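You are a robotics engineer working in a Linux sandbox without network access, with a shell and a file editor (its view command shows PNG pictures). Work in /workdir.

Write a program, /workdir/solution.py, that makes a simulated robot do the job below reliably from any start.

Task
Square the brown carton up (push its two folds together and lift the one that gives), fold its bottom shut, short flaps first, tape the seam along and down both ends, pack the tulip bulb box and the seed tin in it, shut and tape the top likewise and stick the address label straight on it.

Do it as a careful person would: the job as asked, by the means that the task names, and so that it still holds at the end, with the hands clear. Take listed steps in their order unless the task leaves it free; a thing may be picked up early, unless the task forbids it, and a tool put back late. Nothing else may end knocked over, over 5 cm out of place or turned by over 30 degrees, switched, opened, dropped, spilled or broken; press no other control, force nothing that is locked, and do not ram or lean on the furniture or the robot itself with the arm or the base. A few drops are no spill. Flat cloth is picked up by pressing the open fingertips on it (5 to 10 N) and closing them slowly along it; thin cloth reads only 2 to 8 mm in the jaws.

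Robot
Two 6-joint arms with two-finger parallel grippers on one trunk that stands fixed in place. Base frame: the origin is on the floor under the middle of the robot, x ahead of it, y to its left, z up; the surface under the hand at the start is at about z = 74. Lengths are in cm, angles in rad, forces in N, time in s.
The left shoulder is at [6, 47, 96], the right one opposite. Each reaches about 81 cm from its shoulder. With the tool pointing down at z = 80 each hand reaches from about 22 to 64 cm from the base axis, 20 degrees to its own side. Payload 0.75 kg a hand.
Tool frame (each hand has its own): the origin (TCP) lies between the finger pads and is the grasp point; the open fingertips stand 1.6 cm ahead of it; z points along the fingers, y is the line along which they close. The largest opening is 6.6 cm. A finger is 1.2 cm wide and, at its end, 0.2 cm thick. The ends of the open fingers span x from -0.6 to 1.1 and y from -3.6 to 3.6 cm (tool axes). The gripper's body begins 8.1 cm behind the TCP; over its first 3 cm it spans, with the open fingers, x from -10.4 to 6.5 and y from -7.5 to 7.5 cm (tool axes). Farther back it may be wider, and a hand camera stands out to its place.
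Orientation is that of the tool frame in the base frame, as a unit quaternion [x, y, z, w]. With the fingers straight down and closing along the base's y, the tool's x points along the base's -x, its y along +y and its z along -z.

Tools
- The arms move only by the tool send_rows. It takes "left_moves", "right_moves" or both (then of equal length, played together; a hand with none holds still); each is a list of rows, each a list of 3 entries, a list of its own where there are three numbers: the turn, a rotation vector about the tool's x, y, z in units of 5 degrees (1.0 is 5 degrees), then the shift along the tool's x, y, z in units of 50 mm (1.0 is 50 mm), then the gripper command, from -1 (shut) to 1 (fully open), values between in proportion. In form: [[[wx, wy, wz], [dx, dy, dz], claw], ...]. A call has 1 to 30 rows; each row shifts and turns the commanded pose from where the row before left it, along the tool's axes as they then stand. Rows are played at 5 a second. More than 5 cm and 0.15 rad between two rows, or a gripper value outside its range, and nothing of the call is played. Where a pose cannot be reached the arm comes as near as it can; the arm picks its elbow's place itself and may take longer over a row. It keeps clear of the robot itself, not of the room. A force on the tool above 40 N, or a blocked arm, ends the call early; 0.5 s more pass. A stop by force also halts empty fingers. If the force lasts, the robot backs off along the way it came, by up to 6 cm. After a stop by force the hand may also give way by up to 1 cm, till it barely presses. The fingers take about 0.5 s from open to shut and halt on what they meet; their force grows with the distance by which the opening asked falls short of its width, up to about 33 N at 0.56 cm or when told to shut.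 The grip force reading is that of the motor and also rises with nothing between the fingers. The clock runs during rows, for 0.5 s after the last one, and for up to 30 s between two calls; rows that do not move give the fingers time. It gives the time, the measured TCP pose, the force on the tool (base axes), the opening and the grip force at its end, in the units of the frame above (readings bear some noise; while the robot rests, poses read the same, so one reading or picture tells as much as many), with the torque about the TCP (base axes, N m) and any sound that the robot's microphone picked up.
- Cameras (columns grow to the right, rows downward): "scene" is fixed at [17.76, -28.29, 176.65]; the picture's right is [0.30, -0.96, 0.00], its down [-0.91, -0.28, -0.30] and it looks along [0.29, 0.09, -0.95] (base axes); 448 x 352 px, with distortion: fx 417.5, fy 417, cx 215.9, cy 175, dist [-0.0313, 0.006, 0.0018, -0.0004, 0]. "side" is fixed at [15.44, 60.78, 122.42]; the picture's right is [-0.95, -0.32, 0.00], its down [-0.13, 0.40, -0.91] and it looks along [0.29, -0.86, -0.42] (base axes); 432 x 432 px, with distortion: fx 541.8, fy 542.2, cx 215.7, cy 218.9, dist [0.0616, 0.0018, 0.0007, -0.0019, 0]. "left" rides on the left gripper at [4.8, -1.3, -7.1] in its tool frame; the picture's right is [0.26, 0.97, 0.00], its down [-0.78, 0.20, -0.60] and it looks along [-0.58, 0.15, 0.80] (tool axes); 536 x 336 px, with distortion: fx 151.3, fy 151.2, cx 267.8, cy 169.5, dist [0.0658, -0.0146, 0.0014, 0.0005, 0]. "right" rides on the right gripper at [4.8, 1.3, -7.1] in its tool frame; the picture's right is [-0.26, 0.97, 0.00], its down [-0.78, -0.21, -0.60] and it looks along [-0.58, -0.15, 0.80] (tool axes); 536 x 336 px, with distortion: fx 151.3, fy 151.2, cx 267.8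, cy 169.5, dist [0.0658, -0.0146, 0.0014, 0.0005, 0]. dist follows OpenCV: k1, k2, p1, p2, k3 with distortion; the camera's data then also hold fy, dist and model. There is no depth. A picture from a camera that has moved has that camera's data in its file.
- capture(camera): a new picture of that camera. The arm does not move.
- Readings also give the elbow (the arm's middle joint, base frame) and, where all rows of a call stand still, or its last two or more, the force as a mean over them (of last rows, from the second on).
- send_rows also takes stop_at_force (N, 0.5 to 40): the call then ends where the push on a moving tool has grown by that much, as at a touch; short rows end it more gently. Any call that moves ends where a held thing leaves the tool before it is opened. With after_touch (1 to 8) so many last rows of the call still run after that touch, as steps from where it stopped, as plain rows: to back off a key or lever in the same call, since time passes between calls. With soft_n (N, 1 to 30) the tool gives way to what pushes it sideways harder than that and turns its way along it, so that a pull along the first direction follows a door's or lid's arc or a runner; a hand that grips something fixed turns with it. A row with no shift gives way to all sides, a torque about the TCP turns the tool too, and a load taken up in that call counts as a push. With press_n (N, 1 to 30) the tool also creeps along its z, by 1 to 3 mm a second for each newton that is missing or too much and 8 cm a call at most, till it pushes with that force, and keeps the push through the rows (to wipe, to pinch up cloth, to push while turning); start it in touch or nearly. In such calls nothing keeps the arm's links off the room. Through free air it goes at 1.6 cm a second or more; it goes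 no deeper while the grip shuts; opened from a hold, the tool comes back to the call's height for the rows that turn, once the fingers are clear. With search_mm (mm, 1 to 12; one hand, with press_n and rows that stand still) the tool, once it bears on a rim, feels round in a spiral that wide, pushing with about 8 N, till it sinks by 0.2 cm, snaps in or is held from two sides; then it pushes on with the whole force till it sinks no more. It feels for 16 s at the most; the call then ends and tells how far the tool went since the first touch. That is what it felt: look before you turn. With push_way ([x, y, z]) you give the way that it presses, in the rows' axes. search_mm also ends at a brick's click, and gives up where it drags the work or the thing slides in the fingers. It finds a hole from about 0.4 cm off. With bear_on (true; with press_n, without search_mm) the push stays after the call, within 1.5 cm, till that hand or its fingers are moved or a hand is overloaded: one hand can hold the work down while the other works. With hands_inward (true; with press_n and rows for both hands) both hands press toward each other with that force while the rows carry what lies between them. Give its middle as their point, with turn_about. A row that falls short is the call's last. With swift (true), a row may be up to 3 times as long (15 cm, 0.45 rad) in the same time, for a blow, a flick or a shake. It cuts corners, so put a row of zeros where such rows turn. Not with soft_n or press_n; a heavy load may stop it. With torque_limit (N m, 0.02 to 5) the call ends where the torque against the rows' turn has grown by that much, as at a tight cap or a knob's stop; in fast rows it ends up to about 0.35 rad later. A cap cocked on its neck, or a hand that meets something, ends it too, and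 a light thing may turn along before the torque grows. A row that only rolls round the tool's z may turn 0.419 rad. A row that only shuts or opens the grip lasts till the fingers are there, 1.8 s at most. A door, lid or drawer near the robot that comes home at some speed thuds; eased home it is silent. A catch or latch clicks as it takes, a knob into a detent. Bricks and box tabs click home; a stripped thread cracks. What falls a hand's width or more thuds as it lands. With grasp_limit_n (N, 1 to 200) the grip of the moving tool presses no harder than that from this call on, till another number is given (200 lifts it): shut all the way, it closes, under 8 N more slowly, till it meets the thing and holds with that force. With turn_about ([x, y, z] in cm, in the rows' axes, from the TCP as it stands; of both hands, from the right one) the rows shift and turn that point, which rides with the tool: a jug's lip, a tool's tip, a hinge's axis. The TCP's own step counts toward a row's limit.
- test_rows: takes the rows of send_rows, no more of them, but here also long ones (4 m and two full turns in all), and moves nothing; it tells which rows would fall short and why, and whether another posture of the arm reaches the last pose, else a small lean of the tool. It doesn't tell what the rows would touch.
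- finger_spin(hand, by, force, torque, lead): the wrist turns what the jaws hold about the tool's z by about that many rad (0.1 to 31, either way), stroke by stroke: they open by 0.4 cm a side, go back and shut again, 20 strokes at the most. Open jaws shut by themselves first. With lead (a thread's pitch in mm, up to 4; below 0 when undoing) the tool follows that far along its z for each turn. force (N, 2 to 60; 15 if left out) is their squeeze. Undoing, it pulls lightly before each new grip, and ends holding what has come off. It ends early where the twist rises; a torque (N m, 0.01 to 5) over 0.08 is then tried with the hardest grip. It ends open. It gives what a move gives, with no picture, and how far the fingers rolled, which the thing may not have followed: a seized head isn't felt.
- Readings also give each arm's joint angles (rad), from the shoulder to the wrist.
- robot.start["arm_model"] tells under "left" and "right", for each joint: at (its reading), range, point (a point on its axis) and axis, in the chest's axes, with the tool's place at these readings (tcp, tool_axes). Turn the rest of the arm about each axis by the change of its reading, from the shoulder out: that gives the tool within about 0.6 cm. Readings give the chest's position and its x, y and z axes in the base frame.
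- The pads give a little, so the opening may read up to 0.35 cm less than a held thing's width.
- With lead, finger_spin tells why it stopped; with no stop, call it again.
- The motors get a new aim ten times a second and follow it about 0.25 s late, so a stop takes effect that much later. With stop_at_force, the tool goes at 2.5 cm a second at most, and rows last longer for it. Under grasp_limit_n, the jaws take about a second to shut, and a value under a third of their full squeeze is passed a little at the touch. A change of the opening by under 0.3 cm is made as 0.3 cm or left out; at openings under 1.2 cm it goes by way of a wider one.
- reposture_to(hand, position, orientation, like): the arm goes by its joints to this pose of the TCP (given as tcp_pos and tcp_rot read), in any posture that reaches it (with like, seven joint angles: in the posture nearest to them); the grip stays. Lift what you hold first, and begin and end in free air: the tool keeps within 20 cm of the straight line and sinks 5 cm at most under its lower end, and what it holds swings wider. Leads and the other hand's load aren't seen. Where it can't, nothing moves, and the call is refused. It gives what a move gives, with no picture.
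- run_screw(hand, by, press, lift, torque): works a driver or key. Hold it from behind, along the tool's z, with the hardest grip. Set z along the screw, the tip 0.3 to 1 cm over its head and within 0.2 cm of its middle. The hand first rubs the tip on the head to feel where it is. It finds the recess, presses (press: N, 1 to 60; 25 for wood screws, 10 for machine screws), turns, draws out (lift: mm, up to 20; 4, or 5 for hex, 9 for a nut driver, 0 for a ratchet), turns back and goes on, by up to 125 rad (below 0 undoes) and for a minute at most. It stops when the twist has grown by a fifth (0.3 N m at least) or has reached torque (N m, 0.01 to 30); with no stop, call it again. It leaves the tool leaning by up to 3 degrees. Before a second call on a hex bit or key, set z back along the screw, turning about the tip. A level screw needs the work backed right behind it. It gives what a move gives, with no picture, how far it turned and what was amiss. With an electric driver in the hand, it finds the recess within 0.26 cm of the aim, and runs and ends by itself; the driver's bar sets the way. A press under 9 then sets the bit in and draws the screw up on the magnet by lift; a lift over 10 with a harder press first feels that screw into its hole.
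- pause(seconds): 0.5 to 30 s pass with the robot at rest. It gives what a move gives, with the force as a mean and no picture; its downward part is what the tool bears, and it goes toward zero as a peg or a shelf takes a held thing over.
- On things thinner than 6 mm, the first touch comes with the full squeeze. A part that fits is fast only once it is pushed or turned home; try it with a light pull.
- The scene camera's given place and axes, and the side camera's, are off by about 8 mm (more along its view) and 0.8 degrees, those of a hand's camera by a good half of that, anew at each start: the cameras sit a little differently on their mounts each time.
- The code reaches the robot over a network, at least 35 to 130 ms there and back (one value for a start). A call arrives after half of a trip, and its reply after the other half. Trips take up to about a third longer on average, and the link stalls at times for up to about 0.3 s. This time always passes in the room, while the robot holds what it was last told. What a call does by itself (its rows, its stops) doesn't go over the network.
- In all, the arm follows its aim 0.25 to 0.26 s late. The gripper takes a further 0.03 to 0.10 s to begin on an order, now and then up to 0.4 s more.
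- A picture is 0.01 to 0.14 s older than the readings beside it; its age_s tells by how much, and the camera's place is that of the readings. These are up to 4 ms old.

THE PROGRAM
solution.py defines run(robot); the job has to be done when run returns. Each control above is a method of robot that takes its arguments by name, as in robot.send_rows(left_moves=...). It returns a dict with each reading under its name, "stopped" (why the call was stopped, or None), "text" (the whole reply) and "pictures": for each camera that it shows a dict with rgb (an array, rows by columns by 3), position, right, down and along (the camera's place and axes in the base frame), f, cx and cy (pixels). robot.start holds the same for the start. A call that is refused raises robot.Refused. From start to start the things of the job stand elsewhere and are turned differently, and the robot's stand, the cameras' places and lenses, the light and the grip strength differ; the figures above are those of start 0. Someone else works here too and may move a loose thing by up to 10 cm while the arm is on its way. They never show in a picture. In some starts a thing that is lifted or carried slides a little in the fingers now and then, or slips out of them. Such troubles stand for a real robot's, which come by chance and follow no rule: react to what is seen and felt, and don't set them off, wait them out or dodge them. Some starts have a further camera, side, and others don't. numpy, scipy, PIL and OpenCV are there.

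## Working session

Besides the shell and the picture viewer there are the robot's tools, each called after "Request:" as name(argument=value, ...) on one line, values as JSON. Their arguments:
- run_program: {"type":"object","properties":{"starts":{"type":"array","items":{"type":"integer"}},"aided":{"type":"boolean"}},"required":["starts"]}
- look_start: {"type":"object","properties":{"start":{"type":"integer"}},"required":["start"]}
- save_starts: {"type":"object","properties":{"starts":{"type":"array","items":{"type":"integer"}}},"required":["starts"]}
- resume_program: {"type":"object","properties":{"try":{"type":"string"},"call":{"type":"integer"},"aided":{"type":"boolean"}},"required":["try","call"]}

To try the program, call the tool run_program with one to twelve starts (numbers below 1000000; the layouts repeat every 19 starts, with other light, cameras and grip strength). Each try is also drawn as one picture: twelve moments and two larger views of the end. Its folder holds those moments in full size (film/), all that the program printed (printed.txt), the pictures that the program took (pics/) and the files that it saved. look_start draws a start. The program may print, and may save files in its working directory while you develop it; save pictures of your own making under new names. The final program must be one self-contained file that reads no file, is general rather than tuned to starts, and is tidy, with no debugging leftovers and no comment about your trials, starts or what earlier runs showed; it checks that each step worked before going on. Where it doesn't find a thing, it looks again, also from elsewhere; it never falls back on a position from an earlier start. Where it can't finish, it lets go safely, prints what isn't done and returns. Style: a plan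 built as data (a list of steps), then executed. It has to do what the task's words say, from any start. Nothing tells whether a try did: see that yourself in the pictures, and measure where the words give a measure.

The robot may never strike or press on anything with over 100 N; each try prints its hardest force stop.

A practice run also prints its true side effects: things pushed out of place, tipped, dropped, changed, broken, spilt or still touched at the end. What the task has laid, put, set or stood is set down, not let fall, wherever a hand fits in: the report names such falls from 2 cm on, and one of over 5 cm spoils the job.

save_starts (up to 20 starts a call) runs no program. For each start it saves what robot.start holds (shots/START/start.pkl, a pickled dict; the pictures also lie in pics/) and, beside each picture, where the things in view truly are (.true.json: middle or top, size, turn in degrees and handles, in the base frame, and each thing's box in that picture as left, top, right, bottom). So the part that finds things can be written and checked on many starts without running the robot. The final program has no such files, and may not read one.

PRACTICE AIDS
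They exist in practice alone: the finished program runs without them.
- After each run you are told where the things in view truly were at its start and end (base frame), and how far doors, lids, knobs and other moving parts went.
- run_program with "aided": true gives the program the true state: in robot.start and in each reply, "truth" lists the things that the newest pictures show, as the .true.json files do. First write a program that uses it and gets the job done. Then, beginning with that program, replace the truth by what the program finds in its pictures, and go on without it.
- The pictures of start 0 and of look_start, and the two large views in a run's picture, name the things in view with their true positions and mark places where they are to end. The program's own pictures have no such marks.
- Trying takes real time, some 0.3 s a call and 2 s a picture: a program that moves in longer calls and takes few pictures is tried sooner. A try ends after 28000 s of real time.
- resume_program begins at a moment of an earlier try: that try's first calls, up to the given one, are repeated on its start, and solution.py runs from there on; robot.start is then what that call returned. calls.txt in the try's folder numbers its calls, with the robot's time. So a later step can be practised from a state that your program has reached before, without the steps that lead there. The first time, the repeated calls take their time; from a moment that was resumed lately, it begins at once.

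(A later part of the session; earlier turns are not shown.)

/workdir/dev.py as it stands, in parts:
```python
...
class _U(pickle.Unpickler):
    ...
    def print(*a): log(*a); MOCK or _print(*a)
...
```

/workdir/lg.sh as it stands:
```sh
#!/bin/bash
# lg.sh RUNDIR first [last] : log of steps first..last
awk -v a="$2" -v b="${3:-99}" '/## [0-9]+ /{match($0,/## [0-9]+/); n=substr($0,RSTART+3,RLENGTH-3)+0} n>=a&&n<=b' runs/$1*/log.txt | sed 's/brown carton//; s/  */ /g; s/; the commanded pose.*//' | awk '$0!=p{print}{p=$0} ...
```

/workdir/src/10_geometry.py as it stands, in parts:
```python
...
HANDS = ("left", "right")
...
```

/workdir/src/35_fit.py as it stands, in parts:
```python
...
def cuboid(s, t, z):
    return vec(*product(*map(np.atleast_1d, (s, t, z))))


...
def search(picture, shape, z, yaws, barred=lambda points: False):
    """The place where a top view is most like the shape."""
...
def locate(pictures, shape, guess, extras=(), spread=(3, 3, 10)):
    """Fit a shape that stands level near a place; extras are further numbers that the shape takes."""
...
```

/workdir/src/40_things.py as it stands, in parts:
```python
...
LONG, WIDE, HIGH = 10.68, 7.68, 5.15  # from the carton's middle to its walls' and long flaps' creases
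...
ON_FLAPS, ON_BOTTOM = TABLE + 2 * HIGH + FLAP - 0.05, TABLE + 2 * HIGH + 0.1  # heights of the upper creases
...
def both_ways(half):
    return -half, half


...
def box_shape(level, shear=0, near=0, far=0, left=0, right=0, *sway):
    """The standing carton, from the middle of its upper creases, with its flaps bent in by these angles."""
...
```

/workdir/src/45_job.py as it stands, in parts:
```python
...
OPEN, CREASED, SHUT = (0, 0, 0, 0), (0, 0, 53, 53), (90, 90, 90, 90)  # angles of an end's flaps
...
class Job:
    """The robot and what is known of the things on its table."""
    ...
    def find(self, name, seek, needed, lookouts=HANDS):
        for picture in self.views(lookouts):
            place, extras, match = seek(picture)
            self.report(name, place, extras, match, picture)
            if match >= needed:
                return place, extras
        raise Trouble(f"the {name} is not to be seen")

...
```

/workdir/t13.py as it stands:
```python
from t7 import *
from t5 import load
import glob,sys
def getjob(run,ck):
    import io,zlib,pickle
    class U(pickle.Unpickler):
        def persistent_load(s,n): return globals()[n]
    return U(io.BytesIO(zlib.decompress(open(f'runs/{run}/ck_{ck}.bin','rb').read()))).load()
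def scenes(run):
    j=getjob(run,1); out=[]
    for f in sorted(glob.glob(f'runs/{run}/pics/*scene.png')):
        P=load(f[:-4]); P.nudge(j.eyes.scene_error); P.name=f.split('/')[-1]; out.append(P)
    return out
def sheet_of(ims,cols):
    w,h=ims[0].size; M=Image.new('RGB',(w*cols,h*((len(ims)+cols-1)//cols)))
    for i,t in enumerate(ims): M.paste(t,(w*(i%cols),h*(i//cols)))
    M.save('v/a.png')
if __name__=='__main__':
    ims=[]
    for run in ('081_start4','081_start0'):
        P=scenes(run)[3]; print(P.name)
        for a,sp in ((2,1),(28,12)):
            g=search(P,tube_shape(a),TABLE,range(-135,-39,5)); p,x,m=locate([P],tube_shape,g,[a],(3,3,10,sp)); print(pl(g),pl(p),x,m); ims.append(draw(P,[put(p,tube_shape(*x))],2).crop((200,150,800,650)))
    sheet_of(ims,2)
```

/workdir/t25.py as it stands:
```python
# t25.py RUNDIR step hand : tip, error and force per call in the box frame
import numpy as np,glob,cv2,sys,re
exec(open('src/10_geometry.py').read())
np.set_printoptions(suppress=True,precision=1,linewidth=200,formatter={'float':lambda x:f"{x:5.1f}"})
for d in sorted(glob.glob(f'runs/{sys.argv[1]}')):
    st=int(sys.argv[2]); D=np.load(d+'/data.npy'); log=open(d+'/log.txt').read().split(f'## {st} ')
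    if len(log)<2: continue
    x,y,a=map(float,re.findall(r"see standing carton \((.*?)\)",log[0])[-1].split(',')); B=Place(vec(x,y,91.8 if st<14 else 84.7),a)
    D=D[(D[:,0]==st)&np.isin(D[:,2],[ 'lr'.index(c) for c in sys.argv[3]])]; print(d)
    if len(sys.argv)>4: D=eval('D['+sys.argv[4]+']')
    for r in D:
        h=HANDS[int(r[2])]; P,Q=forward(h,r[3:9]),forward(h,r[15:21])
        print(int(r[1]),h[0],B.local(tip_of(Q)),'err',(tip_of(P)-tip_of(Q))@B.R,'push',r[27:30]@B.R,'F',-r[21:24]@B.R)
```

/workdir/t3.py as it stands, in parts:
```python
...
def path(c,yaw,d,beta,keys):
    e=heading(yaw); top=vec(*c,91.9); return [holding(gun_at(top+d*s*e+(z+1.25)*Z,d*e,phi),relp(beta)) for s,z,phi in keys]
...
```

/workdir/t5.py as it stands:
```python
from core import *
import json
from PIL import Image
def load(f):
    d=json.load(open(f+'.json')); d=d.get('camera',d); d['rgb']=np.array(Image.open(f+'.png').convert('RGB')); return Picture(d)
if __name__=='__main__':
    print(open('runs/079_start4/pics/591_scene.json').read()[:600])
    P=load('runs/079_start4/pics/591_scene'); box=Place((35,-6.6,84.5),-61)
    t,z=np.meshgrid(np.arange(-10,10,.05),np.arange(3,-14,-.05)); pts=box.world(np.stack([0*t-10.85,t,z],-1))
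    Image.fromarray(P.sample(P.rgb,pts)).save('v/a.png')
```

```bash
cd /workdir && W=170 ./lg.sh 107_start20 7 14; python3 t25.py 107_start20 9 r '5:22'
```

```text
## 7 stand the carton bottom up
 see lying carton (34.6,-10.3,-88) [86.5] m=0.98 #243 | c=[ 35.1 -21.6 81.9] yaw=-87 ez=0.00 a=[1. 0.06 0. ]
 pinch [18 0]
 l tip [ 21.6 41.9 104.4] err [-0.21 0.08 0.04] [-0.1 0.1 -0. ] F [-0. -0. 2.] w 6.55
 r tip [ 28.5 -22.2 89.5] err [0.18 0. 0.18] [-0.1 -0.5 0.4] F [-0. -2. 5.] w 0.35
 l tip [ 21.6 41.9 104.4] err [-0.21 0.08 0.04] [-0.1 0.1 -0. ] F [-1. -1. 0.] w 6.55
 r tip [45.4 -8.3 92.7] err [ 0.31 -0. 0.41] [ 0.3 -0.5 -0.3] F [6. 7. 4.] w 0.27
 see standing carton (39.1,-11.6,-61) [ 3.2 0.2 5.2 -0.9 0.4 0.1 0.1] m=0.35 #260 | wall [-0.4 -7.8 -5.2] -1.0
== 8 call 260 t 434
## 8 fold the bottom's short flaps
 see standing carton (39.2,-11.6,-61) [ 3.3 -0.1 5.5 -0.9 0.3 0.1 0. ] m=0.35 #260 | wall [-0.4 -7.9 -5.2] -1.0
 l tip [36. -6. 95.9] err [-0.26 -0.11 0.22] [-0.3 0.1 -0.2] F [-6. 9. -0.] w 6.55
 r tip [ 42.3 -17.2 95.9] err [ 0.42 -0.37 0.4 ] [ 0.1 -0.8 -0.3] F [8. 0. 2.] w 6.55
 leftB=43 leftW=88 rightB=41 c=[ 39. -11.3 86.6] yaw=-59 ez=0.00 a=[ 0. 0. -1.]
 l tip [36.2 -6.3 91.4] err [-0.21 -0.35 0.03] [-0.5 -0.5 -0.8] F [ 4. -6. 4.] w 6.55
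 r tip [ 42.1 -16.9 91.4] err [-0.66 0.84 0.52] [0.7 0.1 0.1] F [-1. 3. 6.] w 6.59
 leftB=97 leftW=89 rightB=90 c=[ 38.8 -11.4 86.6] yaw=-59 ez=0.00 a=[ 0. 0. -1.]
 see standing carton (39.8,-11.3,-59) [ 1.8 -4.1 9.5 53. 53. -0. -0.5] m=0.50 #276 | wall [-0.5 -8.4 -5.2] -1.3
== 9 call 276 t 458
## 9 fold the bottom's far long flap
 l tip [32.1 1.6 93.7] err [ 0.11 -0.06 0.33] [-0.4 -0.1 0. ] F [ 3. -4. -2.] w 0.0
 r tip [ 37.5 -12.7 90. ] err [-0.07 -0.26 -0.52] [-0.5 0.8 -0. ] F [-2. -2. 0.] w 5.19
 leftB=98 leftW=88 rightB=111 c=[ 38.8 -11.8 88.1] yaw=-58 ez=0.16 a=[ 0.08 -0.14 -0.99]
Trouble with 'fold the bottom's far long flap': the far flap is jammed
## 8 fold the bottom's short flaps
 see standing carton (38.8,-11.7,-55) [ 2.2 -5.1 0.1 10.9 0.6 -0. -0.7] m=0.44 #325 | wall [-0.5 -8.5 -5.2] -0.8
 l tip [35.1 -6.4 95.9] err [ 0.21 -0.15 0.38] [-0.6 -0.4 0. ] F [-3. 6. -1.] w 6.59
 r tip [ 42.5 -16.9 95.9] err [-0.52 0.58 0.22] [ 0.6 -0.1 0.7] F [8. 4. 0.] w 6.55
 backB=4 leftB=58 leftW=89 rightB=77 c=[ 37.9 -11.8 86.6] yaw=-54 ez=0.00 a=[ 0. 0. -1.]
 l tip [35.3 -6.7 91.4] err [ 0.24 -0.26 -0.01] [-0.4 -0.7 -0.4] F [ 4. -5. 3.] w 6.59
 r tip [ 42.3 -16.6 91.4] err [-0.03 0.48 0.39] [ 0.5 -0.5 -0. ] F [1. 2. 4.] w 6.55
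 backB=3 leftB=98 leftW=89 rightB=94 c=[ 37.9 -11.8 86.6] yaw=-54 ez=0.00 a=[ 0. 0. -1.]
 see standing carton (38.9,-11.7,-55) [ 1.3 -4.8 0. 53. 53. 0.1 -0.7] m=0.45 #341 | wall [-0.4 -8.5 -5.2] -0.5
## 9 fold the bottom's far long flap
 l tip [30.2 0.6 93.7] err [ 0.3 -0.1 0.39] [-0.3 -0.3 -0.2] F [ 3. -3. -2.] w 0.0
 r tip [ 36.7 -13.2 90.8] err [ 0.05 -0.22 0.09] [-0.3 -0.1 -0.6] F [ 0. -3. 2.] w 5.15
 backB=3 leftB=84 leftW=89 rightB=91 c=[ 38. -11.9 86.6] yaw=-53 ez=0.00 a=[ 0. 0. -1.]
Trouble with 'fold the bottom's far long flap': the far flap is jammed
## 8 fold the bottom's short flaps
 see standing carton (38.7,-11.8,-52) [ 3.4 -5.1 0.2 10.4 0.6 -0.1 -0.7] m=0.41 #390 | wall [-0.8 -8.5 -5.2] -1.0
 l tip [34.7 -6.7 95.9] err [ 0.03 -0.2 0.28] [-0.2 0.3 -0. ] F [-3. 6. -1.] w 6.59
 r tip [ 42.6 -16.8 95.9] err [-0.27 0.3 0.12] [0.4 0.3 0.4] F [8. 3. 0.] w 6.55
 backB=21 leftB=76 leftW=87 rightB=88 c=[35.7 -8. 86.6] yaw=-53 ez=0.00 a=[ 0. 0. -1.]
 l tip [35. -7. 91.4] err [ 0.06 -0.61 1.01] [-1.6 0.1 0.4] F [ 2. -5. 10.] w 6.59
 r tip [ 42.4 -16.5 91.4] err [ 0.09 -0.07 0.24] [ 0.4 -0.2 -0.1] F [0. 0. 2.] w 6.55
 backB=19 leftB=75 leftW=87 rightB=88 c=[35.8 -7.4 86.6] yaw=-53 ez=0.00 a=[ 0. 0. -1.]
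 see standing carton (36.7,-7.0,-54) [ 1.6 -4.6 0. 53. 53. 0.1 -0.6] m=0.39 #406 | wall [-0.5 -8.6 -5.2] -0.6
## 9 fold the bottom's far long flap
 l tip [27.8 5.1 93.7] err [0.06 0.02 0.08] [-0.5 -0. 0.2] F [ 3. -4. -2.] w 0.0
 r tip [34.6 -8.6 91. ] err [-0.01 -0. -0.2 ] [ 0.1 0.4 -0.5] F [-0. -1. 4.] w 5.3
 backB=19 leftB=86 leftW=88 rightB=94 c=[35.8 -7.2 86.7] yaw=-53 ez=0.01 a=[ 0.01 -0.01 -1. ]
 l tip [38.6 -0.7 91.6] err [0.2 0.19 0.24] [-0.6 1.2 0.9] F [ 2. -2. 9.] w 6.59
 r tip [ 39.3 -15.1 105. ] err [0.08 0.29 0.04] [0.5 0.1 0.4] F [-0. 0. -2.] w 1.76
 backB=90 leftB=90 leftW=89 rightB=90 c=[35.5 -7.1 86.7] yaw=-51 ez=0.00 a=[ 0. 0. -1.]
== 10 call 444 t 738
## 10 fold the bottom's near long flap
 l tip [38.6 -0.7 91.6] err [-0.84 -0.55 0.2 ] [-0.7 1.3 -0.3] F [-1. -4. 11.] w 6.59
 r tip [36.8 -7. 92.1] err [0.14 0.15 0.15] [ 0.2 0.1 -1. ] F [-3. -2. 16.] w 6.55
 backB=90 backT=3 frontB=90 leftB=90 leftW=89 rightB=90 c=[35.8 -6.8 86.6] yaw=-51 ez=0.00 a=[ 0. 0. -1.]
 see standing carton (36.3,-6.9,-53) [ 0.1 90. 90. 90. 90. 0.2 -0.3] m=0.46 #474 | backB=90 frontB=90 leftB=90 leftW=90 rightB=90 c=[35.9 -6.9 86.6] yaw=-52 ez=0.00 a=[ 0
== 11 call 474 t 777
## 11 take the tape gun
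 see standing carton (36.3,-6.9,-53) [ 0.1 90. 90. 90. 90. 0.2 -0.3] m=0.46 #474 | backB=90 frontB=90 leftB=90 leftW=90 rightB=90 c=[35.9 -6.9 86.6] yaw=-52 ez=0.00 a=[ 0
 see tape gun (40.1,-63.8,10) [1] m=0.73 #474
 see held [31.6 0.6 0.4 0.1 0.7 -0.2] m=0.48 #484 true 33.0 [0.1 0.3 0.7] roller err [0.3 0.2 0.5]
== 12 call 484 t 797
## 12 tape the bottom
 [-14. -0. -5.] [-13.5 0.1 -6. ] [-7. 9. 1.] 2.18 true [-13.2 -0.4 -5.2] lean -1 Mz 5
 [-12.6 -0. -5. ] [-12.7 -0. -5.2] [-8. 9. 0.] 2.18 true [-12.7 -0.7 -4.5] lean -2 Mz 10
RIP [-9.9 -0. -5. ] [-10. -0. -5.2] [-13. 9. -1.] 2.3 true [-12.3 -0. -4.8] lean -5 Mz -67
 [-9.9 -0. -4.5] [-9.9 -0.1 -4.5] [-5. 0. -8.] 2.3 true [-12.2 -0.1 -4.2] lean -5 Mz -62
RIP [-9.9 0. -3.7] [-10. 0.1 -3.1] [-1. -6. -9.] 2.3 true [-12.2 -0.1 -2.7] lean -5 Mz -61
 [-9.9 -0. -2.6] [-9.9 -0. -2.2] [ 1. -7. -9.] 2.3 true [-12.2 -0.1 -1.8] lean -5 Mz -64
RIP [-9.9 -0. -1.2] [-10. -0.1 -0.8] [ 1. -7. -10.] 2.3 true [-12.2 -0.1 -0.4] lean -5 Mz -60
 [-11.3 0. -0.3] [-10.4 0.3 0.4] [ 5. -8. -8.] 2.22 true [-11.5 0.3 0.7] lean -4 Mz -1
 [-11.5 -0.1 2. ] [-11.7 -0.3 2.4] [ 5. -8. -11.] 2.18 true [-11.7 -0. 2.9] lean -5 Mz 3
 [-9. 0. 2.] [-9.1 -0.1 2. ] [-6. 10. 2.] 2.18 true [-9.3 -0. 2.4] lean -5 Mz 6
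RIP [-9.4 0.1 1.2] [-9.5 -0.3 1. ] [-4. 8. 6.] 2.18 true [-9.5 -0.2 1.3] lean -4 Mz 7
RIP [-7.1 0.2 1.2] [-6.7 -0. 0.9] [-6. 7. 5.] 2.18 true [-6.7 0.1 1.4] lean -5 Mz 3
 [-4.3 0.2 1.2] [-4.8 -0.4 0.9] [-5. 6. 5.] 2.18 true [-4.7 2.6 1.5] lean -6 Mz 4
 [-3.7 0.4 1.2] [-4.2 -0.1 1. ] [-5. 5. 5.] 2.18 true [-4.3 2.6 1.5] lean -6 Mz 3
 [-3.7 0.5 2.4] [-3.9 0.3 3. ] [ 3. -7. -10.] 2.18 true [-4. 3.1 3.5] lean -7 Mz 5
 [-3.7 -1.6 2.4] [-3.8 -1.6 2.6] [-4. 9. 2.] 2.18 true [-3.9 1.1 3. ] lean -7 Mz 8
RIP [-3.7 -1.7 1.2] [-3.4 -2. 1. ] [-3. 6. 7.] 2.18 true [-3.3 0.6 1.5] lean -6 Mz 4
RIP [-1.6 -1.7 1.2] [-1.4 -1.9 1. ] [-4. 7. 4.] 2.18 true [-1.2 0.8 1.5] lean -6 Mz 2
RIP [ 1.2 -1.7 1.2] [ 1.6 -1.8 1. ] [-3. 7. 5.] 2.18 true [1.6 0.9 1.5] lean -6 Mz 1
RIP [ 3.9 -1.7 1.2] [ 4.2 -2.1 1. ] [-3. 7. 4.] 2.18 true [4.1 0.6 1.5] lean -6 Mz 7
RIP [ 6.7 -1.6 1.2] [ 7.1 -1.9 1. ] [-2. 6. 3.] 2.18 true [7.1 0.9 1.5] lean -6 Mz 6
RIP [ 9.4 -1.6 1.2] [ 9.5 -1.9 1. ] [-1. 4. 3.] 2.18 true [9.6 0.9 1.5] lean -6 Mz 3
 [10. -1.6 1.7] [ 9.9 -1.8 2.2] [ 0. 1. -6.] 2.18 true [9.9 0.9 2.6] lean -8 Mz 8
 [13.6 -1.7 2.4] [13.9 -1.7 2.4] [-5. -5. -6.] 2.18 true [14.2 1.2 1.8] lean -68 Mz 19
 [13.8 -1.8 -0.7] [13.7 -1.8 -0.8] [-6. -5. -2.] 2.18 true [13.8 1.3 -1.7] lean -88 Mz 18
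RIP [12.1 -1.8 -0.7] [11.6 -1.8 -0.9] [11. 5. -7.] 2.18 true [11.7 1.3 -2.2] lean -88 Mz 23
 [12.1 -1.9 -1.3] [11.6 -1.9 -1.1] [ 6. 2. -4.] 2.18 true [11.7 1.1 -2.5] lean -88 Mz 23
 [12.1 -1.8 -1.9] [11.6 -2. -1.7] [-1. -4. -2.] 2.18 true [11.7 1.1 -3. ] lean -88 Mz 24
 [12.1 -1.8 -2.5] [11.5 -1.9 -2.5] [-2. -5. -1.] 2.18 true [11.7 1.2 -3.7] lean -88 Mz 26
RIP [12.1 -1.8 -3.1] [11.5 -1.9 -2.9] [-1. -5. -0.] 2.18 true [11.7 1.2 -4.2] lean -88 Mz 24
 [12.1 -1.8 -4.3] [10.6 -1.7 -3.5] [ 5. 6. -3.] 2.22 true [11.7 1.6 -4.5] lean -48 Mz 17
 [12.1 -1.9 -4.3] [10.6 -1.7 -3.5] [ 4. 6. -3.] 2.22 true [12. 1.4 -4.1] lean -38 Mz 22
 [12.1 -2. -4.3] [10.7 -1.8 -3.6] [ 4. 6. -2.] 2.22 true [12.2 1.2 -4. ] lean -31 Mz 25
SNAP [12.1 -2.1 -4.3] [10.8 -1.9 -3.7] [ 5. 7. -2.] 2.22 true [12.6 1.2 -3.9] lean -21 Mz 27
== 13 call 565 t 874
## 13 put the tape gun back
 gun [54.6, -60.5, 101.7] 11.0 65 [78.1, 108.4]
 r tip [ 54.9 -61.2 101.1] err [-0.01 0.22 -0.12] [ 0.4 -0. -0.3] F [-1. 1. -2.] w 2.18
 gun [40.3, -63.9, 76.9] 11.0 0 [74.0, 79.8]
 r tip [ 40.4 -63.8 76. ] err [ 0.71 -0.28 0.47] [-0.1 -1. -0.1] F [-7. 2. 10.] w 2.18
 see tape gun (40.4,-64.2,11) [1] m=0.73 #576
 see standing carton (36.1,-6.9,-52) [ 1.1 90. 90. 90. 90. 0. -0.1] m=0.61 #576 | wall [-0.3 -7.8 -5.2] -0.3
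== 14 call 576 t 894
## 14 turn the carton over
 [ 581 ["left hand out of reach, approached as far as the arm can: row 3 (row 3: the arm would meet the robot's body; short by 0.4 cm and 0.0 rad)"] ]
 [ 582 ["left hand out of reach, approached as far as the arm can: row 1 (row 1: the arm would meet the robot's body; short by 2.9 cm and 0.035 rad)"] ]
 [ 583 ["left hand out of reach, approached as far as the arm can: row 1 (row 1: the arm would meet the robot's body; short by 5.0 cm and 0.035 rad)"] ]
Trouble with 'turn the carton over': the left hand fell short
GAVE UP at 14
runs/107_start20
284 r [ -0.8  -2.6   1.9] err [  5.0   0.1   7.7] push [  0.0   0.0   0.0] F [  1.8  -4.9  -0.2]
285 r [ -0.8  -2.6   1.9] err [  0.0  -0.1   0.4] push [  0.0   0.0   0.0] F [ -0.3  -0.7  -1.2]
286 r [ -0.8  -2.6   1.9] err [ -0.1  -0.1  -0.3] push [  0.0   0.0   0.0] F [ -0.6   3.1   0.3]
287 r [ -0.8  -2.6   1.9] err [  0.1  -0.0   0.3] push [  0.0   0.0   0.0] F [  1.0  -0.6   3.1]
288 r [ -0.8  -2.6   1.9] err [  0.1   0.2   0.2] push [  0.0   0.0   0.0] F [ -1.2   4.4   0.7]
289 r [ -0.8  -2.6  -0.1] err [  0.0  -0.1  -0.1] push [  0.0   0.0   0.0] F [  0.1  -1.8  -1.4]
290 r [ -0.8  -2.6  -0.1] err [  0.1   0.2   0.1] push [  0.0   0.0   0.0] F [ -1.9   6.2   1.0]
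291 r [ -0.8  -2.6  -0.1] err [ -0.1  -0.1  -0.2] push [  0.0   0.0   0.0] F [  1.7  -7.1   0.6]
292 r [ -0.8  -2.6  -0.1] err [ -0.2   0.0   0.1] push [  0.0   0.0   0.0] F [ -0.8  -0.4   3.6]
293 r [ -0.8  -2.6  -0.1] err [ -0.2   0.0   0.1] push [  0.0   0.0   0.0] F [  0.4  -0.5   2.9]
294 r [ -0.8  -2.6  -0.1] err [ -0.2   0.0   0.1] push [  0.0   0.0   0.0] F [ -0.4  -1.6   2.9]
295 r [ -0.8  -2.6  -0.1] err [ -0.0   0.1   0.1] push [  0.0   0.0   0.0] F [  0.4  -0.6   1.9]
296 r [ -0.8  -2.6  -0.1] err [  0.1   0.1   0.1] push [  0.0   0.0   0.0] F [  0.6  -3.9   0.0]
297 r [ -0.8  -2.6  -0.1] err [  0.1   0.1   0.1] push [  0.0   0.0   0.0] F [  0.1  -1.9   1.7]
298 r [ -0.8  -2.6  -0.1] err [  0.3   0.2   0.2] push [  0.0   0.0   0.0] F [  0.5  -1.3   0.6]
299 r [ -0.8  -2.6  -0.1] err [  0.4   0.2   0.4] push [  0.0   0.0   0.0] F [ -1.0   0.3  -0.1]
300 r [ -0.8  -2.6  -0.1] err [  0.1   0.2   0.5] push [  0.0   0.0   0.0] F [ -1.5   0.2   1.1]
```

```bash
cd /workdir && cat t36.py; cat src/35_fit.py; sed -n 1,105p src/40_things.py
```

```text
# replay find_box at checkpoints
from t33 import *
import os
from multiprocessing import Pool
def last_scene(run,n):
    c=[c for c,f in pics(run) if c<=n and 'scene' in f][-1]; return c,scene_at(run,c)
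def one(a):
    run,st=a; j=getjob(run,st); c,P=last_scene(run,call_of(run,st)); P.covered=st in(11,21); old=j.box; out=[]
    j.views=lambda *a:[P]; j.report=lambda name,place,extras,match,picture:out.append((place,extras,match))
    try: j.find_box(old.moved(1,-1,0,4),j.flaps)
    except Trouble: pass
    p,x,m=out[-1]; l=[l for l in open(f'runs/{run}/log.txt') if 'see standing' in l and f'#{c} ' in l]; err=None
    if l and ' wall [' in l[0]:
        l=l[0]; b=[float(v) for v in re.search(r'\((.*?)\)',l).group(1).split(',')]; w=[float(v) for v in re.search(r'wall \[(.*?)\] (\S+)',l).group(1).split()]; dy=float(l.split()[-1])
        B=old if norm(old.p[:2]-b[:2])<0.1 else Place((*b[:2],old.p[2]),b[2]); W=Place(B.at(*w),B.yaw-dy); err=np.r_[p.local(W.p)[:2]*(1,np.sign(w[1]))-(0,WIDE),wrap(p.yaw-W.yaw,180)]
    return run,st,p,x,m,err
if __name__=='__main__':
    A=[(os.path.basename(d),st) for d in sorted(glob.glob('runs/10[257]_*')) for st in eval(sys.argv[1]) if os.path.exists(f'{d}/ck_{st}.bin')]
    R=Pool(4).map(one,A)
    for st in eval(sys.argv[1]):
        r=[x for x in R if x[1]==st]; E=np.array([x[5] for x in r if x[5] is not None])
        print(st,'m',np.sort([x[4] for x in r])[[0,1,2,3,len(r)//2,-1]],'worst',[x[0][2:].replace('_start','_') for x in sorted(r,key=lambda x:x[4])[:3]],'err med',np.median(E,0),'mad',np.median(abs(E-np.median(E,0)),0),'max',abs(E).max(0))
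        if st==8: print('  shear',np.sort([x[3][0] for x in r]).round(1))


# ---------------------------------------------------------------- fitting shapes to pictures
# A shape is a list of convex parts, each given by the shade that it shows and by its corners.

def cuboid(s, t, z):
    return vec(*product(*map(np.atleast_1d, (s, t, z))))


def drum(s, t, z, radius):
    return np.vstack([cuboid(s + radius * cos(angle), t + radius * sin(angle), z) for angle in range(0, 360, 15)])


def search(picture, shape, z, yaws, barred=lambda points: False):
    """The place where a top view is most like the shape."""
    cell = 0.5
    half = int(max(norm(corners[:, :2], axis=1).max() for _, corners in shape) / cell) + 5
    views = [picture.sample(picture.shades[shade], floor_grid(z + corners[:, 2].max(), cell)) for shade, corners in shape]
    grid, found = floor_grid(z, cell), []
    penalty = 9.0 * barred(grid)
    for yaw in yaws:
        likeness = -penalty
        for (_, corners), view in zip(shape, views):
            inside = np.zeros((2 * half + 1,) * 2, np.uint8)
            outline = half - (corners @ turn(Z, yaw).T)[:, 1::-1] / cell
            cv2.fillConvexPoly(inside, cv2.convexHull(outline.round().astype(np.int32)), 1)
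            ring = morph(inside, cv2.MORPH_DILATE, 4) & (inside == 0)
            likeness = likeness + cv2.filter2D(view, -1, inside / inside.sum() - ring / ring.sum())
        found.append((likeness.max(), Place(grid.reshape(-1, 3)[likeness.argmax()], yaw)))
    return max(found, key=lambda f: f[0])[1]


def rim(picture, corners):
    """Weights of the corners that give points round a part's silhouette, and the outward way at each."""
    local = (corners - picture.p) @ picture.R
    hull = cv2.convexHull((local[:, :2] / np.maximum(local[:, 2:], 0.1)).astype(np.float32), returnPoints=False)[:, 0]
    weights, sides, pick = [], [], np.eye(len(corners))
    for a, b in zip(hull, np.roll(hull, -1)):
        across = np.cross(corners[b] - corners[a], unit(corners[a] - picture.p))
        count = int(norm(across) / 0.7 + 0.6)
        weights += [pick[a] + (i + 0.5) / count * (pick[b] - pick[a]) for i in range(count)]
        sides += [corners[b] - corners[a]] * count
    points = np.reshape(weights, (-1, len(corners))) @ corners
    along = picture.pixel(points + 0.01 * np.reshape(sides, (-1, 3))) - picture.pixel(points)
    return np.reshape(weights, (-1, len(corners))), along[:, ::-1] * (1, -1) / norm(along, axis=1, keepdims=True).clip(1e-9)


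def edges(picture, model, x, steps, reach):
    """How far (cm) the pictured edges lie outside the model's, where they show, and how that changes with x."""
    parts, variants = model(x), [model(x + step) for step in np.diag(steps)]
    hulls = [cv2.convexHull(picture.pixel(corners).astype(np.float32)) for _, corners in parts]
    found = []
    for i, (shade, corners) in enumerate(parts):
        weights, outward = rim(picture, corners)
        pixels = picture.pixel(weights @ corners)
        scale = norm(picture.pixel(weights @ corners + 0.1 * picture.R[:, 0]) - pixels, axis=1).clip(1e-3) / 0.1
        line = pixels[:, None] + np.linspace(-reach, reach, 15)[:, None] * (outward * scale[:, None])[:, None]
        profile, grey = (cv2.remap(picture.shades[kind], *np.moveaxis(line.clip(-9, 2000).astype(np.float32), -1, 0),
                                   cv2.INTER_LINEAR, borderValue=np.nan) for kind in (shade, "grey"))
        inner, outer = np.nan_to_num(profile[:, :2].mean(1)), np.nan_to_num(profile[:, -2:].mean(1))
        screened = picture.covered | (picture.ground(pixels, STAND_TOP)[:, 0] < STAND_FRONT + reach + 0.5)
        hidden = np.isnan(profile).any(1) | (grey[:, -2:].mean(1) > 0) & screened & (shade != "paper")
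        offsets = reach * (2 * np.nan_to_num(profile.mean(1)) - inner - outer) / np.maximum(inner - outer, 0.1)
        slopes = np.column_stack([((picture.pixel(weights @ variant[i][1]) - pixels) * outward).sum(1) / scale
                                  for variant in variants])
        alike = [hull for j, hull in enumerate(hulls) if j != i and parts[j][0] == shade]
        free = [all(cv2.pointPolygonTest(hull, beyond, False) < 0 for hull in alike)
                for beyond in (pixels + 0.6 * outward * scale[:, None]).tolist()]
        found.append([values[free] for values in (offsets, slopes, (inner - outer > 0.9) & ~hidden, hidden)])
    return [np.concatenate(part) for part in zip(*found)]


def fit(pictures, model, start, spread, reaches=(2.4, 2.4, 1.5, 1.5, 0.9, 0.9, 0.7)):
    """The numbers x that make model(x) match the pictures, and the share of its open edges that then do."""
    spread, change = vec(*spread), np.zeros(len(start))
    for reach in reaches:
        found = [edges(picture, model, start + change * spread, 0.02 * spread, reach) for picture in pictures]
        offset, slope, shown, hidden = map(np.concatenate, zip(*found))
        slope, step = slope / 0.02, 0 * change
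        for _ in range(3):
            weight = shown / ((0.25 * reach) ** 2 + (offset - slope @ step) ** 2) / 3
            step = np.linalg.solve((slope.T * weight) @ slope + np.eye(len(step)), (slope.T * weight) @ offset - change)
        change = change + step
    matched = shown & (np.abs(offset - slope @ step) < 0.3)
    return start + change * spread, matched.sum() / max((~hidden).sum(), 0.5 * len(hidden))


def locate(pictures, shape, guess, extras=(), spread=(3, 3, 10)):
    """Fit a shape that stands level near a place; extras are further numbers that the shape takes."""
    def model(x):
        place = Place((*x[:2], guess.p[2]), x[2])
        return [(shade, place.world(corners)) for shade, corners in shape(*x[3:])]

    x, match = fit(pictures, model, vec(*guess.p[:2], guess.yaw, *extras), spread)
    return Place((*x[:2], guess.p[2]), x[2]), x[3:], match


# ---------------------------------------------------------------- the things' measures and shapes

CARD, FLAP = 0.35, 7.5
LONG, WIDE, HIGH = 10.68, 7.68, 5.15  # from the carton's middle to its walls' and long flaps' creases
FLAT = 2 * (LONG + WIDE)  # from fold to fold of the flat carton
ON_FLAPS, ON_BOTTOM = TABLE + 2 * HIGH + FLAP - 0.05, TABLE + 2 * HIGH + 0.1  # heights of the upper creases
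ROLLER, ROLLER_RADIUS = vec(23.45, -3.27, 0), 1.25  # in the gun's frame, from the handle's middle
NOSE, GUN_LEVEL = 24.0, TABLE + 2.9
GUN_WEIGHT, GUN_CENTRE = 4.0, vec(13, 1.2, 0)
PAD_GRIP = 1.07  # torque (N cm) that the pads hold for each newton of squeeze
PINCH = 0.6  # how far ahead of the TCP a handle pivots
LABEL, LABEL_LEVEL = (11.4, 7.6), TABLE + 7.5

# An item's stowage: how far right of the carton's middle it goes, and the turn, tilt and lean of the hand there.
Item = namedtuple("Item", "name length width height oblong weight stowage")
TULIPS = Item("tulip bulb box", 13.0, 5.2, 7.0, True, 1.5, (0.4, 90, 5, 0))
TIN = Item("seed tin", 5.5, 5.5, 7.5, False, 1.0, (-5.7, 141, 1, 16))


def both_ways(half):
    return -half, half


def tube_shape(angle):
    """The lying carton, from its left fold, with its side walls raised by angle."""
    s, z = 2 * WIDE * cos(angle), 2 * WIDE * abs(sin(angle))
    ends, width = vec(0.22, 2 * LONG - 0.22), both_ways(HIGH + FLAP + 0.1)
    return [("card", np.vstack([cuboid(ends, width, (0, CARD)), cuboid(ends + s, width, z + 1.5 * CARD)]))]


def box_shape(level, shear=0, near=0, far=0, left=0, right=0, *sway):
    """The standing carton, from the middle of its upper creases, with its flaps bent in by these angles."""
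    def walls(z):
        return cuboid(both_ways(LONG + CARD / 2), both_ways(WIDE + CARD / 2), z)

    def flap(out, half, reach, z, angle):
        crease = np.outer(both_ways(half), np.cross(Z, out)) + (reach + CARD / 2) * out + z * Z
        return np.vstack([crease, crease + FLAP * (cos(angle) * Z - sin(angle) * out)])

    parts = [walls((-2 * HIGH, 0))]
    if level == ON_FLAPS:
        parts.append(np.vstack([walls(-2 * HIGH), walls(TABLE - level) + (*sway, 0)]))
    if near < 80:
        parts += [flap(-Y, LONG - 0.2, WIDE, 0, near), flap(Y, LONG - 0.2, WIDE, 0, far)]
    if left < 30:
        parts += [flap(-X, WIDE - 0.3, LONG, -0.4, left), flap(X, WIDE - 0.3, LONG, -0.4, right)]
    parts = [("card", part) for part in parts] + [("lit card", walls(CARD / 2))] * int(near >= 80)
    return [(shade, part + np.outer(part[:, 1] * sin(shear), X)) for shade, part in parts]


def item_shape(item):
    if item.oblong:
        return [("pale", cuboid(both_ways(item.length / 2), both_ways(item.width / 2), (0, item.height)))]
    return [("metal", drum(0, 0, item.height, item.width / 2))]


def label_shape():
    return [("paper", cuboid(both_ways(LABEL[0] / 2), both_ways(LABEL[1] / 2), 0))]


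def feeder_shape():
    """The label, and the feeder's top on three sides of it."""
    rims = ((6.2, 8.5), (-6, 6)), ((-3, 8), (4.3, 6)), ((-3, 8), (-6, -4.3))
    return label_shape() + [("grey", cuboid(s, t, 0)) for s, t in rims]


def gun_shape(side=1):
    """The lying gun, with its roll up (side 1) or with its side plate up (side -1)."""
    plate = vec((5, -1.4, -2.8), (24.1, -3.9, -2.8), (24.2, -3, -2.8), (16, 4.3, -2.8), (5, 4.3, -2.8))
    parts = [("red", cuboid((-6, 5.5 + side / 2), (-1.2, 1.2), (-1.7, 1.7))),
             ("red", drum(12.4, 2.5, 2.5, 3.8)) if side > 0 else ("pale", plate), ("card", drum(12.4, 2.5, (-2.4, 2.4), 5.5))]
    return [(shade, corners * (1, side, side)) for shade, corners in parts]


class Block:
    """A level box that stands for a thing in the way."""

    def __init__(self, place, s, t, z):
        low, high = vec(s, t, z).T
        self.place, self.half = place.moved(*(low + high) / 2), (high - low) / 2

    def distance(self, points, level=False):
        return (np.abs(self.place.local(points)) - self.half)[..., :2 if level else 3].max(-1)


def item_block(item, place):
    return Block(place, both_ways(item.length / 2), both_ways(item.width / 2), (0, item.height))


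def box_block(box, flaps=0):
    return Block(box, both_ways(LONG + CARD / 2), both_ways(WIDE + CARD / 2), (TABLE - box.p[2], CARD + flaps))


def feeder_blocks(label):
    return [Block(label, (-3.3, 8.6), (-6.2, 6.2), (-9, 0)), Block(label, (-5.7, 0), (-3.8, 3.8), (-3, 0))]


def gun_blocks(gun):
    return [Block(gun, s, t, (-4, 2.9)) for s, t in (((-6, 6), (-1.2, 1.2)), ((5, 18), (-3, 8)), ((18, 24.7), (-4.5, 3)))]


ORIGIN = Place((0, 0, 0), 0)
STAND = Block(ORIGIN, (-40, STAND_FRONT), (-90, 90), (0, STAND_TOP))
```

```bash
cd /workdir && time python3 t36.py "(8,9,11,14,15,18,19,21,24)"; cat t33.py
```

```text
8 m [0.74 0.75 0.77 0.79 0.88 0.97] worst ['5_20', '7_20', '2_20'] err med [-0.28  0.14 -0.38] mad [0.19 0.21 0.7 ] max [0.79 0.92 1.91]
  shear [-0.1  0.   0.5  0.7  0.9  1.1  1.2  1.3  1.5  1.5  1.6  1.6  1.7  1.7  1.8  1.9  1.9  2.   2.   2.4  2.6  2.8  3.   3.1  3.1  3.2  3.8  5.7  5.8  7.1]
9 m [0.34 0.76 0.78 0.81 0.9  0.96] worst ['7_50', '7_39', '7_40'] err med [-0.18  0.07 -0.56] mad [0.19 0.32 0.57] max [ 1.47  2.36 14.23]
11 m [0.62 0.67 0.71 0.76 0.8  0.93] worst ['7_20', '5_44', '5_46'] err med [-0.2   0.22 -0.21] mad [0.11 0.26 0.56] max [0.61 0.55 1.37]
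14 m [0.71 0.72 0.77 0.79 0.84 0.94] worst ['7_49', '7_20', '5_41'] err med [-0.23  0.24 -0.46] mad [0.06 0.18 0.53] max [0.61 0.42 1.29]
15 m [0.82 0.85 0.91 0.93 0.94 0.97] worst ['5_20', '7_40', '5_46'] err med [-0.49 -0.27 -0.08] mad [0.21 0.19 0.28] max [0.7  0.58 1.25]
18 m [0.87 0.92 0.93 0.94 0.95 0.99] worst ['7_40', '5_41', '7_49'] err med [-0.5  -0.29 -0.29] mad [0.25 0.15 0.59] max [0.79 0.48 1.45]
19 m [0.83 0.85 0.87 0.91 0.93 0.98] worst ['7_39', '7_37', '7_38'] err med [-0.42 -0.32 -0.37] mad [0.19 0.15 0.71] max [0.7  0.49 1.19]
21 m [0.82 0.88 0.89 0.89 0.89 0.93] worst ['7_40', '7_39', '7_38'] err med [-0.45 -0.28 -0.32] mad [0.15 0.1  0.2 ] max [0.7  0.38 1.29]
24 m [0.82 0.83 0.85 0.9  0.91 0.94] worst ['7_49', '7_37', '5_41'] err med [-0.4  -0.28 -0.29] mad [0.2 0.1 0.3] max [0.7  0.48 1.49]
from t13 import *
import re
def pics(run):
    caps=[int(l.split()[0]) for l in open(f'runs/{run}/calls.txt') if 'capture' in l]
    fs=[f for f in sorted(glob.glob(f'runs/{run}/pics/*.png'),key=lambda f:int(f.split('/')[-1].split('_')[0])) if '/000_' not in f]
    return list(zip(caps,fs))
def call_of(run,step): return int(re.search(rf'== {step} call (\d+)',open(f'runs/{run}/log.txt').read()).group(1))
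_E={}
def scene_at(run,n):
    """first scene picture at or after call n"""
    if run not in _E: _E[run]=getjob(run,1).eyes.scene_error
    f=[f for c,f in pics(run) if c>=n and 'scene' in f][0]; P=load(f[:-4]); P.nudge(_E[run]); P.covered=False; return P
def crop(P,p,items=(),k=2,half=22):
    c=P.pixel(p); r=norm(P.pixel(p+half*X)-c); b=[int(v*k) for v in (c[0]-r,c[1]-r,c[0]+r,c[1]+r)]
    return draw(P,items,k).crop(b).resize((260,260),Image.BICUBIC)
if __name__=='__main__':
  ims=[]
  for st in (15,16,17):
    for run in ('105_start41','105_start44','105_start46','105_start20'):
        j=getjob(run,st); P=scene_at(run,call_of(run,st))
        ims.append(crop(P,j.box.p,half=17))
        g=j.box.world(cuboid(np.arange(-LONG,LONG,0.5),np.arange(-WIDE,WIDE,0.5),-3))[None]
        print(run,st,[(s,float((P.sample(P.shades[s],g)>0).sum()/4)) for s in ('metal','pale')])
  sheet_of(ims,4)
real	0m13.591s
user	0m25.374s
sys	0m0.815s
```

```bash
cd /workdir && cat > t38.py <<'E'
# priors of find_box: error relative to the shut fit of the same run
from t36 import *
import t13
def mk(fl,sw,sh):
    def find_box(self, near, flaps, lookouts=HANDS):
        level, shut = near.p[2], flaps == SHUT
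        spread = 2, 2, 8, sh if flaps == OPEN and level == ON_FLAPS else 1, *([0.1]*4 if shut else fl), sw, sw
        top = [("card", cuboid(both_ways(LONG), both_ways(WIDE), 0))]
        def seek(picture):
            guesses = near, search(picture, top, level, near.yaw + np.arange(-60, 61, 10))
            return max((locate([picture], lambda *x: box_shape(level, *x), guess, (0, *flaps, 0, 0), spread) for guess in guesses), key=lambda found: found[2])
        self.box, extras = self.find("standing carton", seek, 0.45 if shut else 0.28, lookouts)
    return find_box
if __name__=='__main__':
  A=[(os.path.basename(d),st) for d in sorted(glob.glob('runs/10[257]_*')) for st in (8,9,11,14,15,18,19,24) if os.path.exists(f'{d}/ck_{st}.bin')]
  for par in eval(sys.argv[1]):
    Job.find_box=mk(*par); R={(r[0],r[1]):r for r in Pool(4).map(one,A)}; print(par)
    for st,ref in ((8,14),(9,14),(11,14),(15,24),(19,24)):
        E=np.array([R[r,s][5]-R[r,ref][5] for r,s in R if s==st and (r,ref) in R and R[r,s][5] is not None and R[r,ref][5] is not None])
        E0=np.array([R[k][5] for k in R if k[1]==st and R[k][5] is not None and R[k][4]>0.5])
        print(' ',st,len(E),'rel mean',E.mean(0),'sd',E.std(0),'max',abs(E).max(0),'| abs mean',E0.mean(0),'sd',E0.std(0),'m',np.sort([R[k][4] for k in R if k[1]==st])[:3])
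E
python3 t38.py "[([3]*4,0.4,4),([1,4,3,3],0.15,8),([1,8,2,2],0.05,8)]"
```

```text
([3, 3, 3, 3], 0.4, 4)
  8 11 rel mean [-0.04 -0.12 -0.11] sd [0.2  0.21 0.58] max [0.49 0.49 1.2 ] | abs mean [-0.27  0.15 -0.33] sd [0.28 0.34 0.83] m [0.74 0.75 0.77]
  9 11 rel mean [ 0.01 -0.15 -0.34] sd [0.22 0.22 0.55] max [0.48 0.48 1.58] | abs mean [-0.21  0.17 -0.54] sd [0.28 0.39 0.66] m [0.34 0.76 0.78]
  11 11 rel mean [ 0.07 -0.12  0.02] sd [0.12 0.28 0.23] max [0.31 0.71 0.44] | abs mean [-0.19  0.1  -0.28] sd [0.21 0.35 0.66] m [0.62 0.67 0.71]
  15 7 rel mean [ 0.03 -0.06  0.24] sd [0.26 0.14 0.44] max [0.51 0.3  0.91] | abs mean [-0.31 -0.28 -0.03] sd [0.35 0.21 0.69] m [0.82 0.85 0.91]
  19 7 rel mean [ 0.02 -0.03 -0.03] sd [0.09 0.05 0.56] max [0.2  0.09 0.83] | abs mean [-0.36 -0.26 -0.24] sd [0.25 0.19 0.65] m [0.83 0.85 0.87]
([1, 4, 3, 3], 0.15, 8)
  8 11 rel mean [-0.09 -0.03  0.11] sd [0.16 0.24 0.52] max [0.46 0.41 1.03] | abs mean [-0.33  0.27 -0.13] sd [0.28 0.34 0.82] m [0.7  0.75 0.76]
  9 11 rel mean [-0.01 -0.04 -0.29] sd [0.18 0.23 0.4 ] max [0.3  0.4  0.65] | abs mean [-0.26  0.26 -0.48] sd [0.27 0.37 0.69] m [0.34 0.72 0.74]
  11 11 rel mean [ 0.07  0.04 -0.03] sd [0.11 0.11 0.21] max [0.3  0.19 0.45] | abs mean [-0.2   0.25 -0.32] sd [0.21 0.23 0.66] m [0.6  0.75 0.78]
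  15 7 rel mean [ 0.03 -0.07  0.24] sd [0.26 0.14 0.45] max [0.52 0.32 0.94] | abs mean [-0.31 -0.29 -0.03] sd [0.36 0.21 0.7 ] m [0.82 0.85 0.92]
  19 7 rel mean [ 0.02 -0.04 -0.03] sd [0.09 0.06 0.58] max [0.2  0.13 0.9 ] | abs mean [-0.36 -0.27 -0.24] sd [0.25 0.19 0.66] m [0.83 0.85 0.88]
([1, 8, 2, 2], 0.05, 8)
  8 11 rel mean [-0.07  0.    0.19] sd [0.14 0.22 0.51] max [0.4  0.42 1.23] | abs mean [-0.35  0.31 -0.13] sd [0.27 0.34 0.8 ] m [0.69 0.74 0.74]
  9 11 rel mean [-0.04  0.02 -0.22] sd [0.14 0.19 0.5 ] max [0.3  0.36 1.16] | abs mean [-0.31  0.32 -0.43] sd [0.26 0.33 0.66] m [0.34 0.6  0.69]
  11 11 rel mean [ 0.06  0.05 -0.  ] sd [0.11 0.12 0.23] max [0.25 0.24 0.51] | abs mean [-0.22  0.27 -0.31] sd [0.2  0.24 0.66] m [0.65 0.74 0.77]
  15 7 rel mean [ 0.03 -0.07  0.23] sd [0.23 0.14 0.45] max [0.43 0.32 0.94] | abs mean [-0.32 -0.29 -0.04] sd [0.33 0.21 0.69] m [0.81 0.86 0.92]
  19 7 rel mean [ 0.02 -0.04 -0.03] sd [0.09 0.06 0.58] max [0.2  0.13 0.9 ] | abs mean [-0.36 -0.27 -0.24] sd [0.25 0.19 0.66] m [0.83 0.85 0.88]
```

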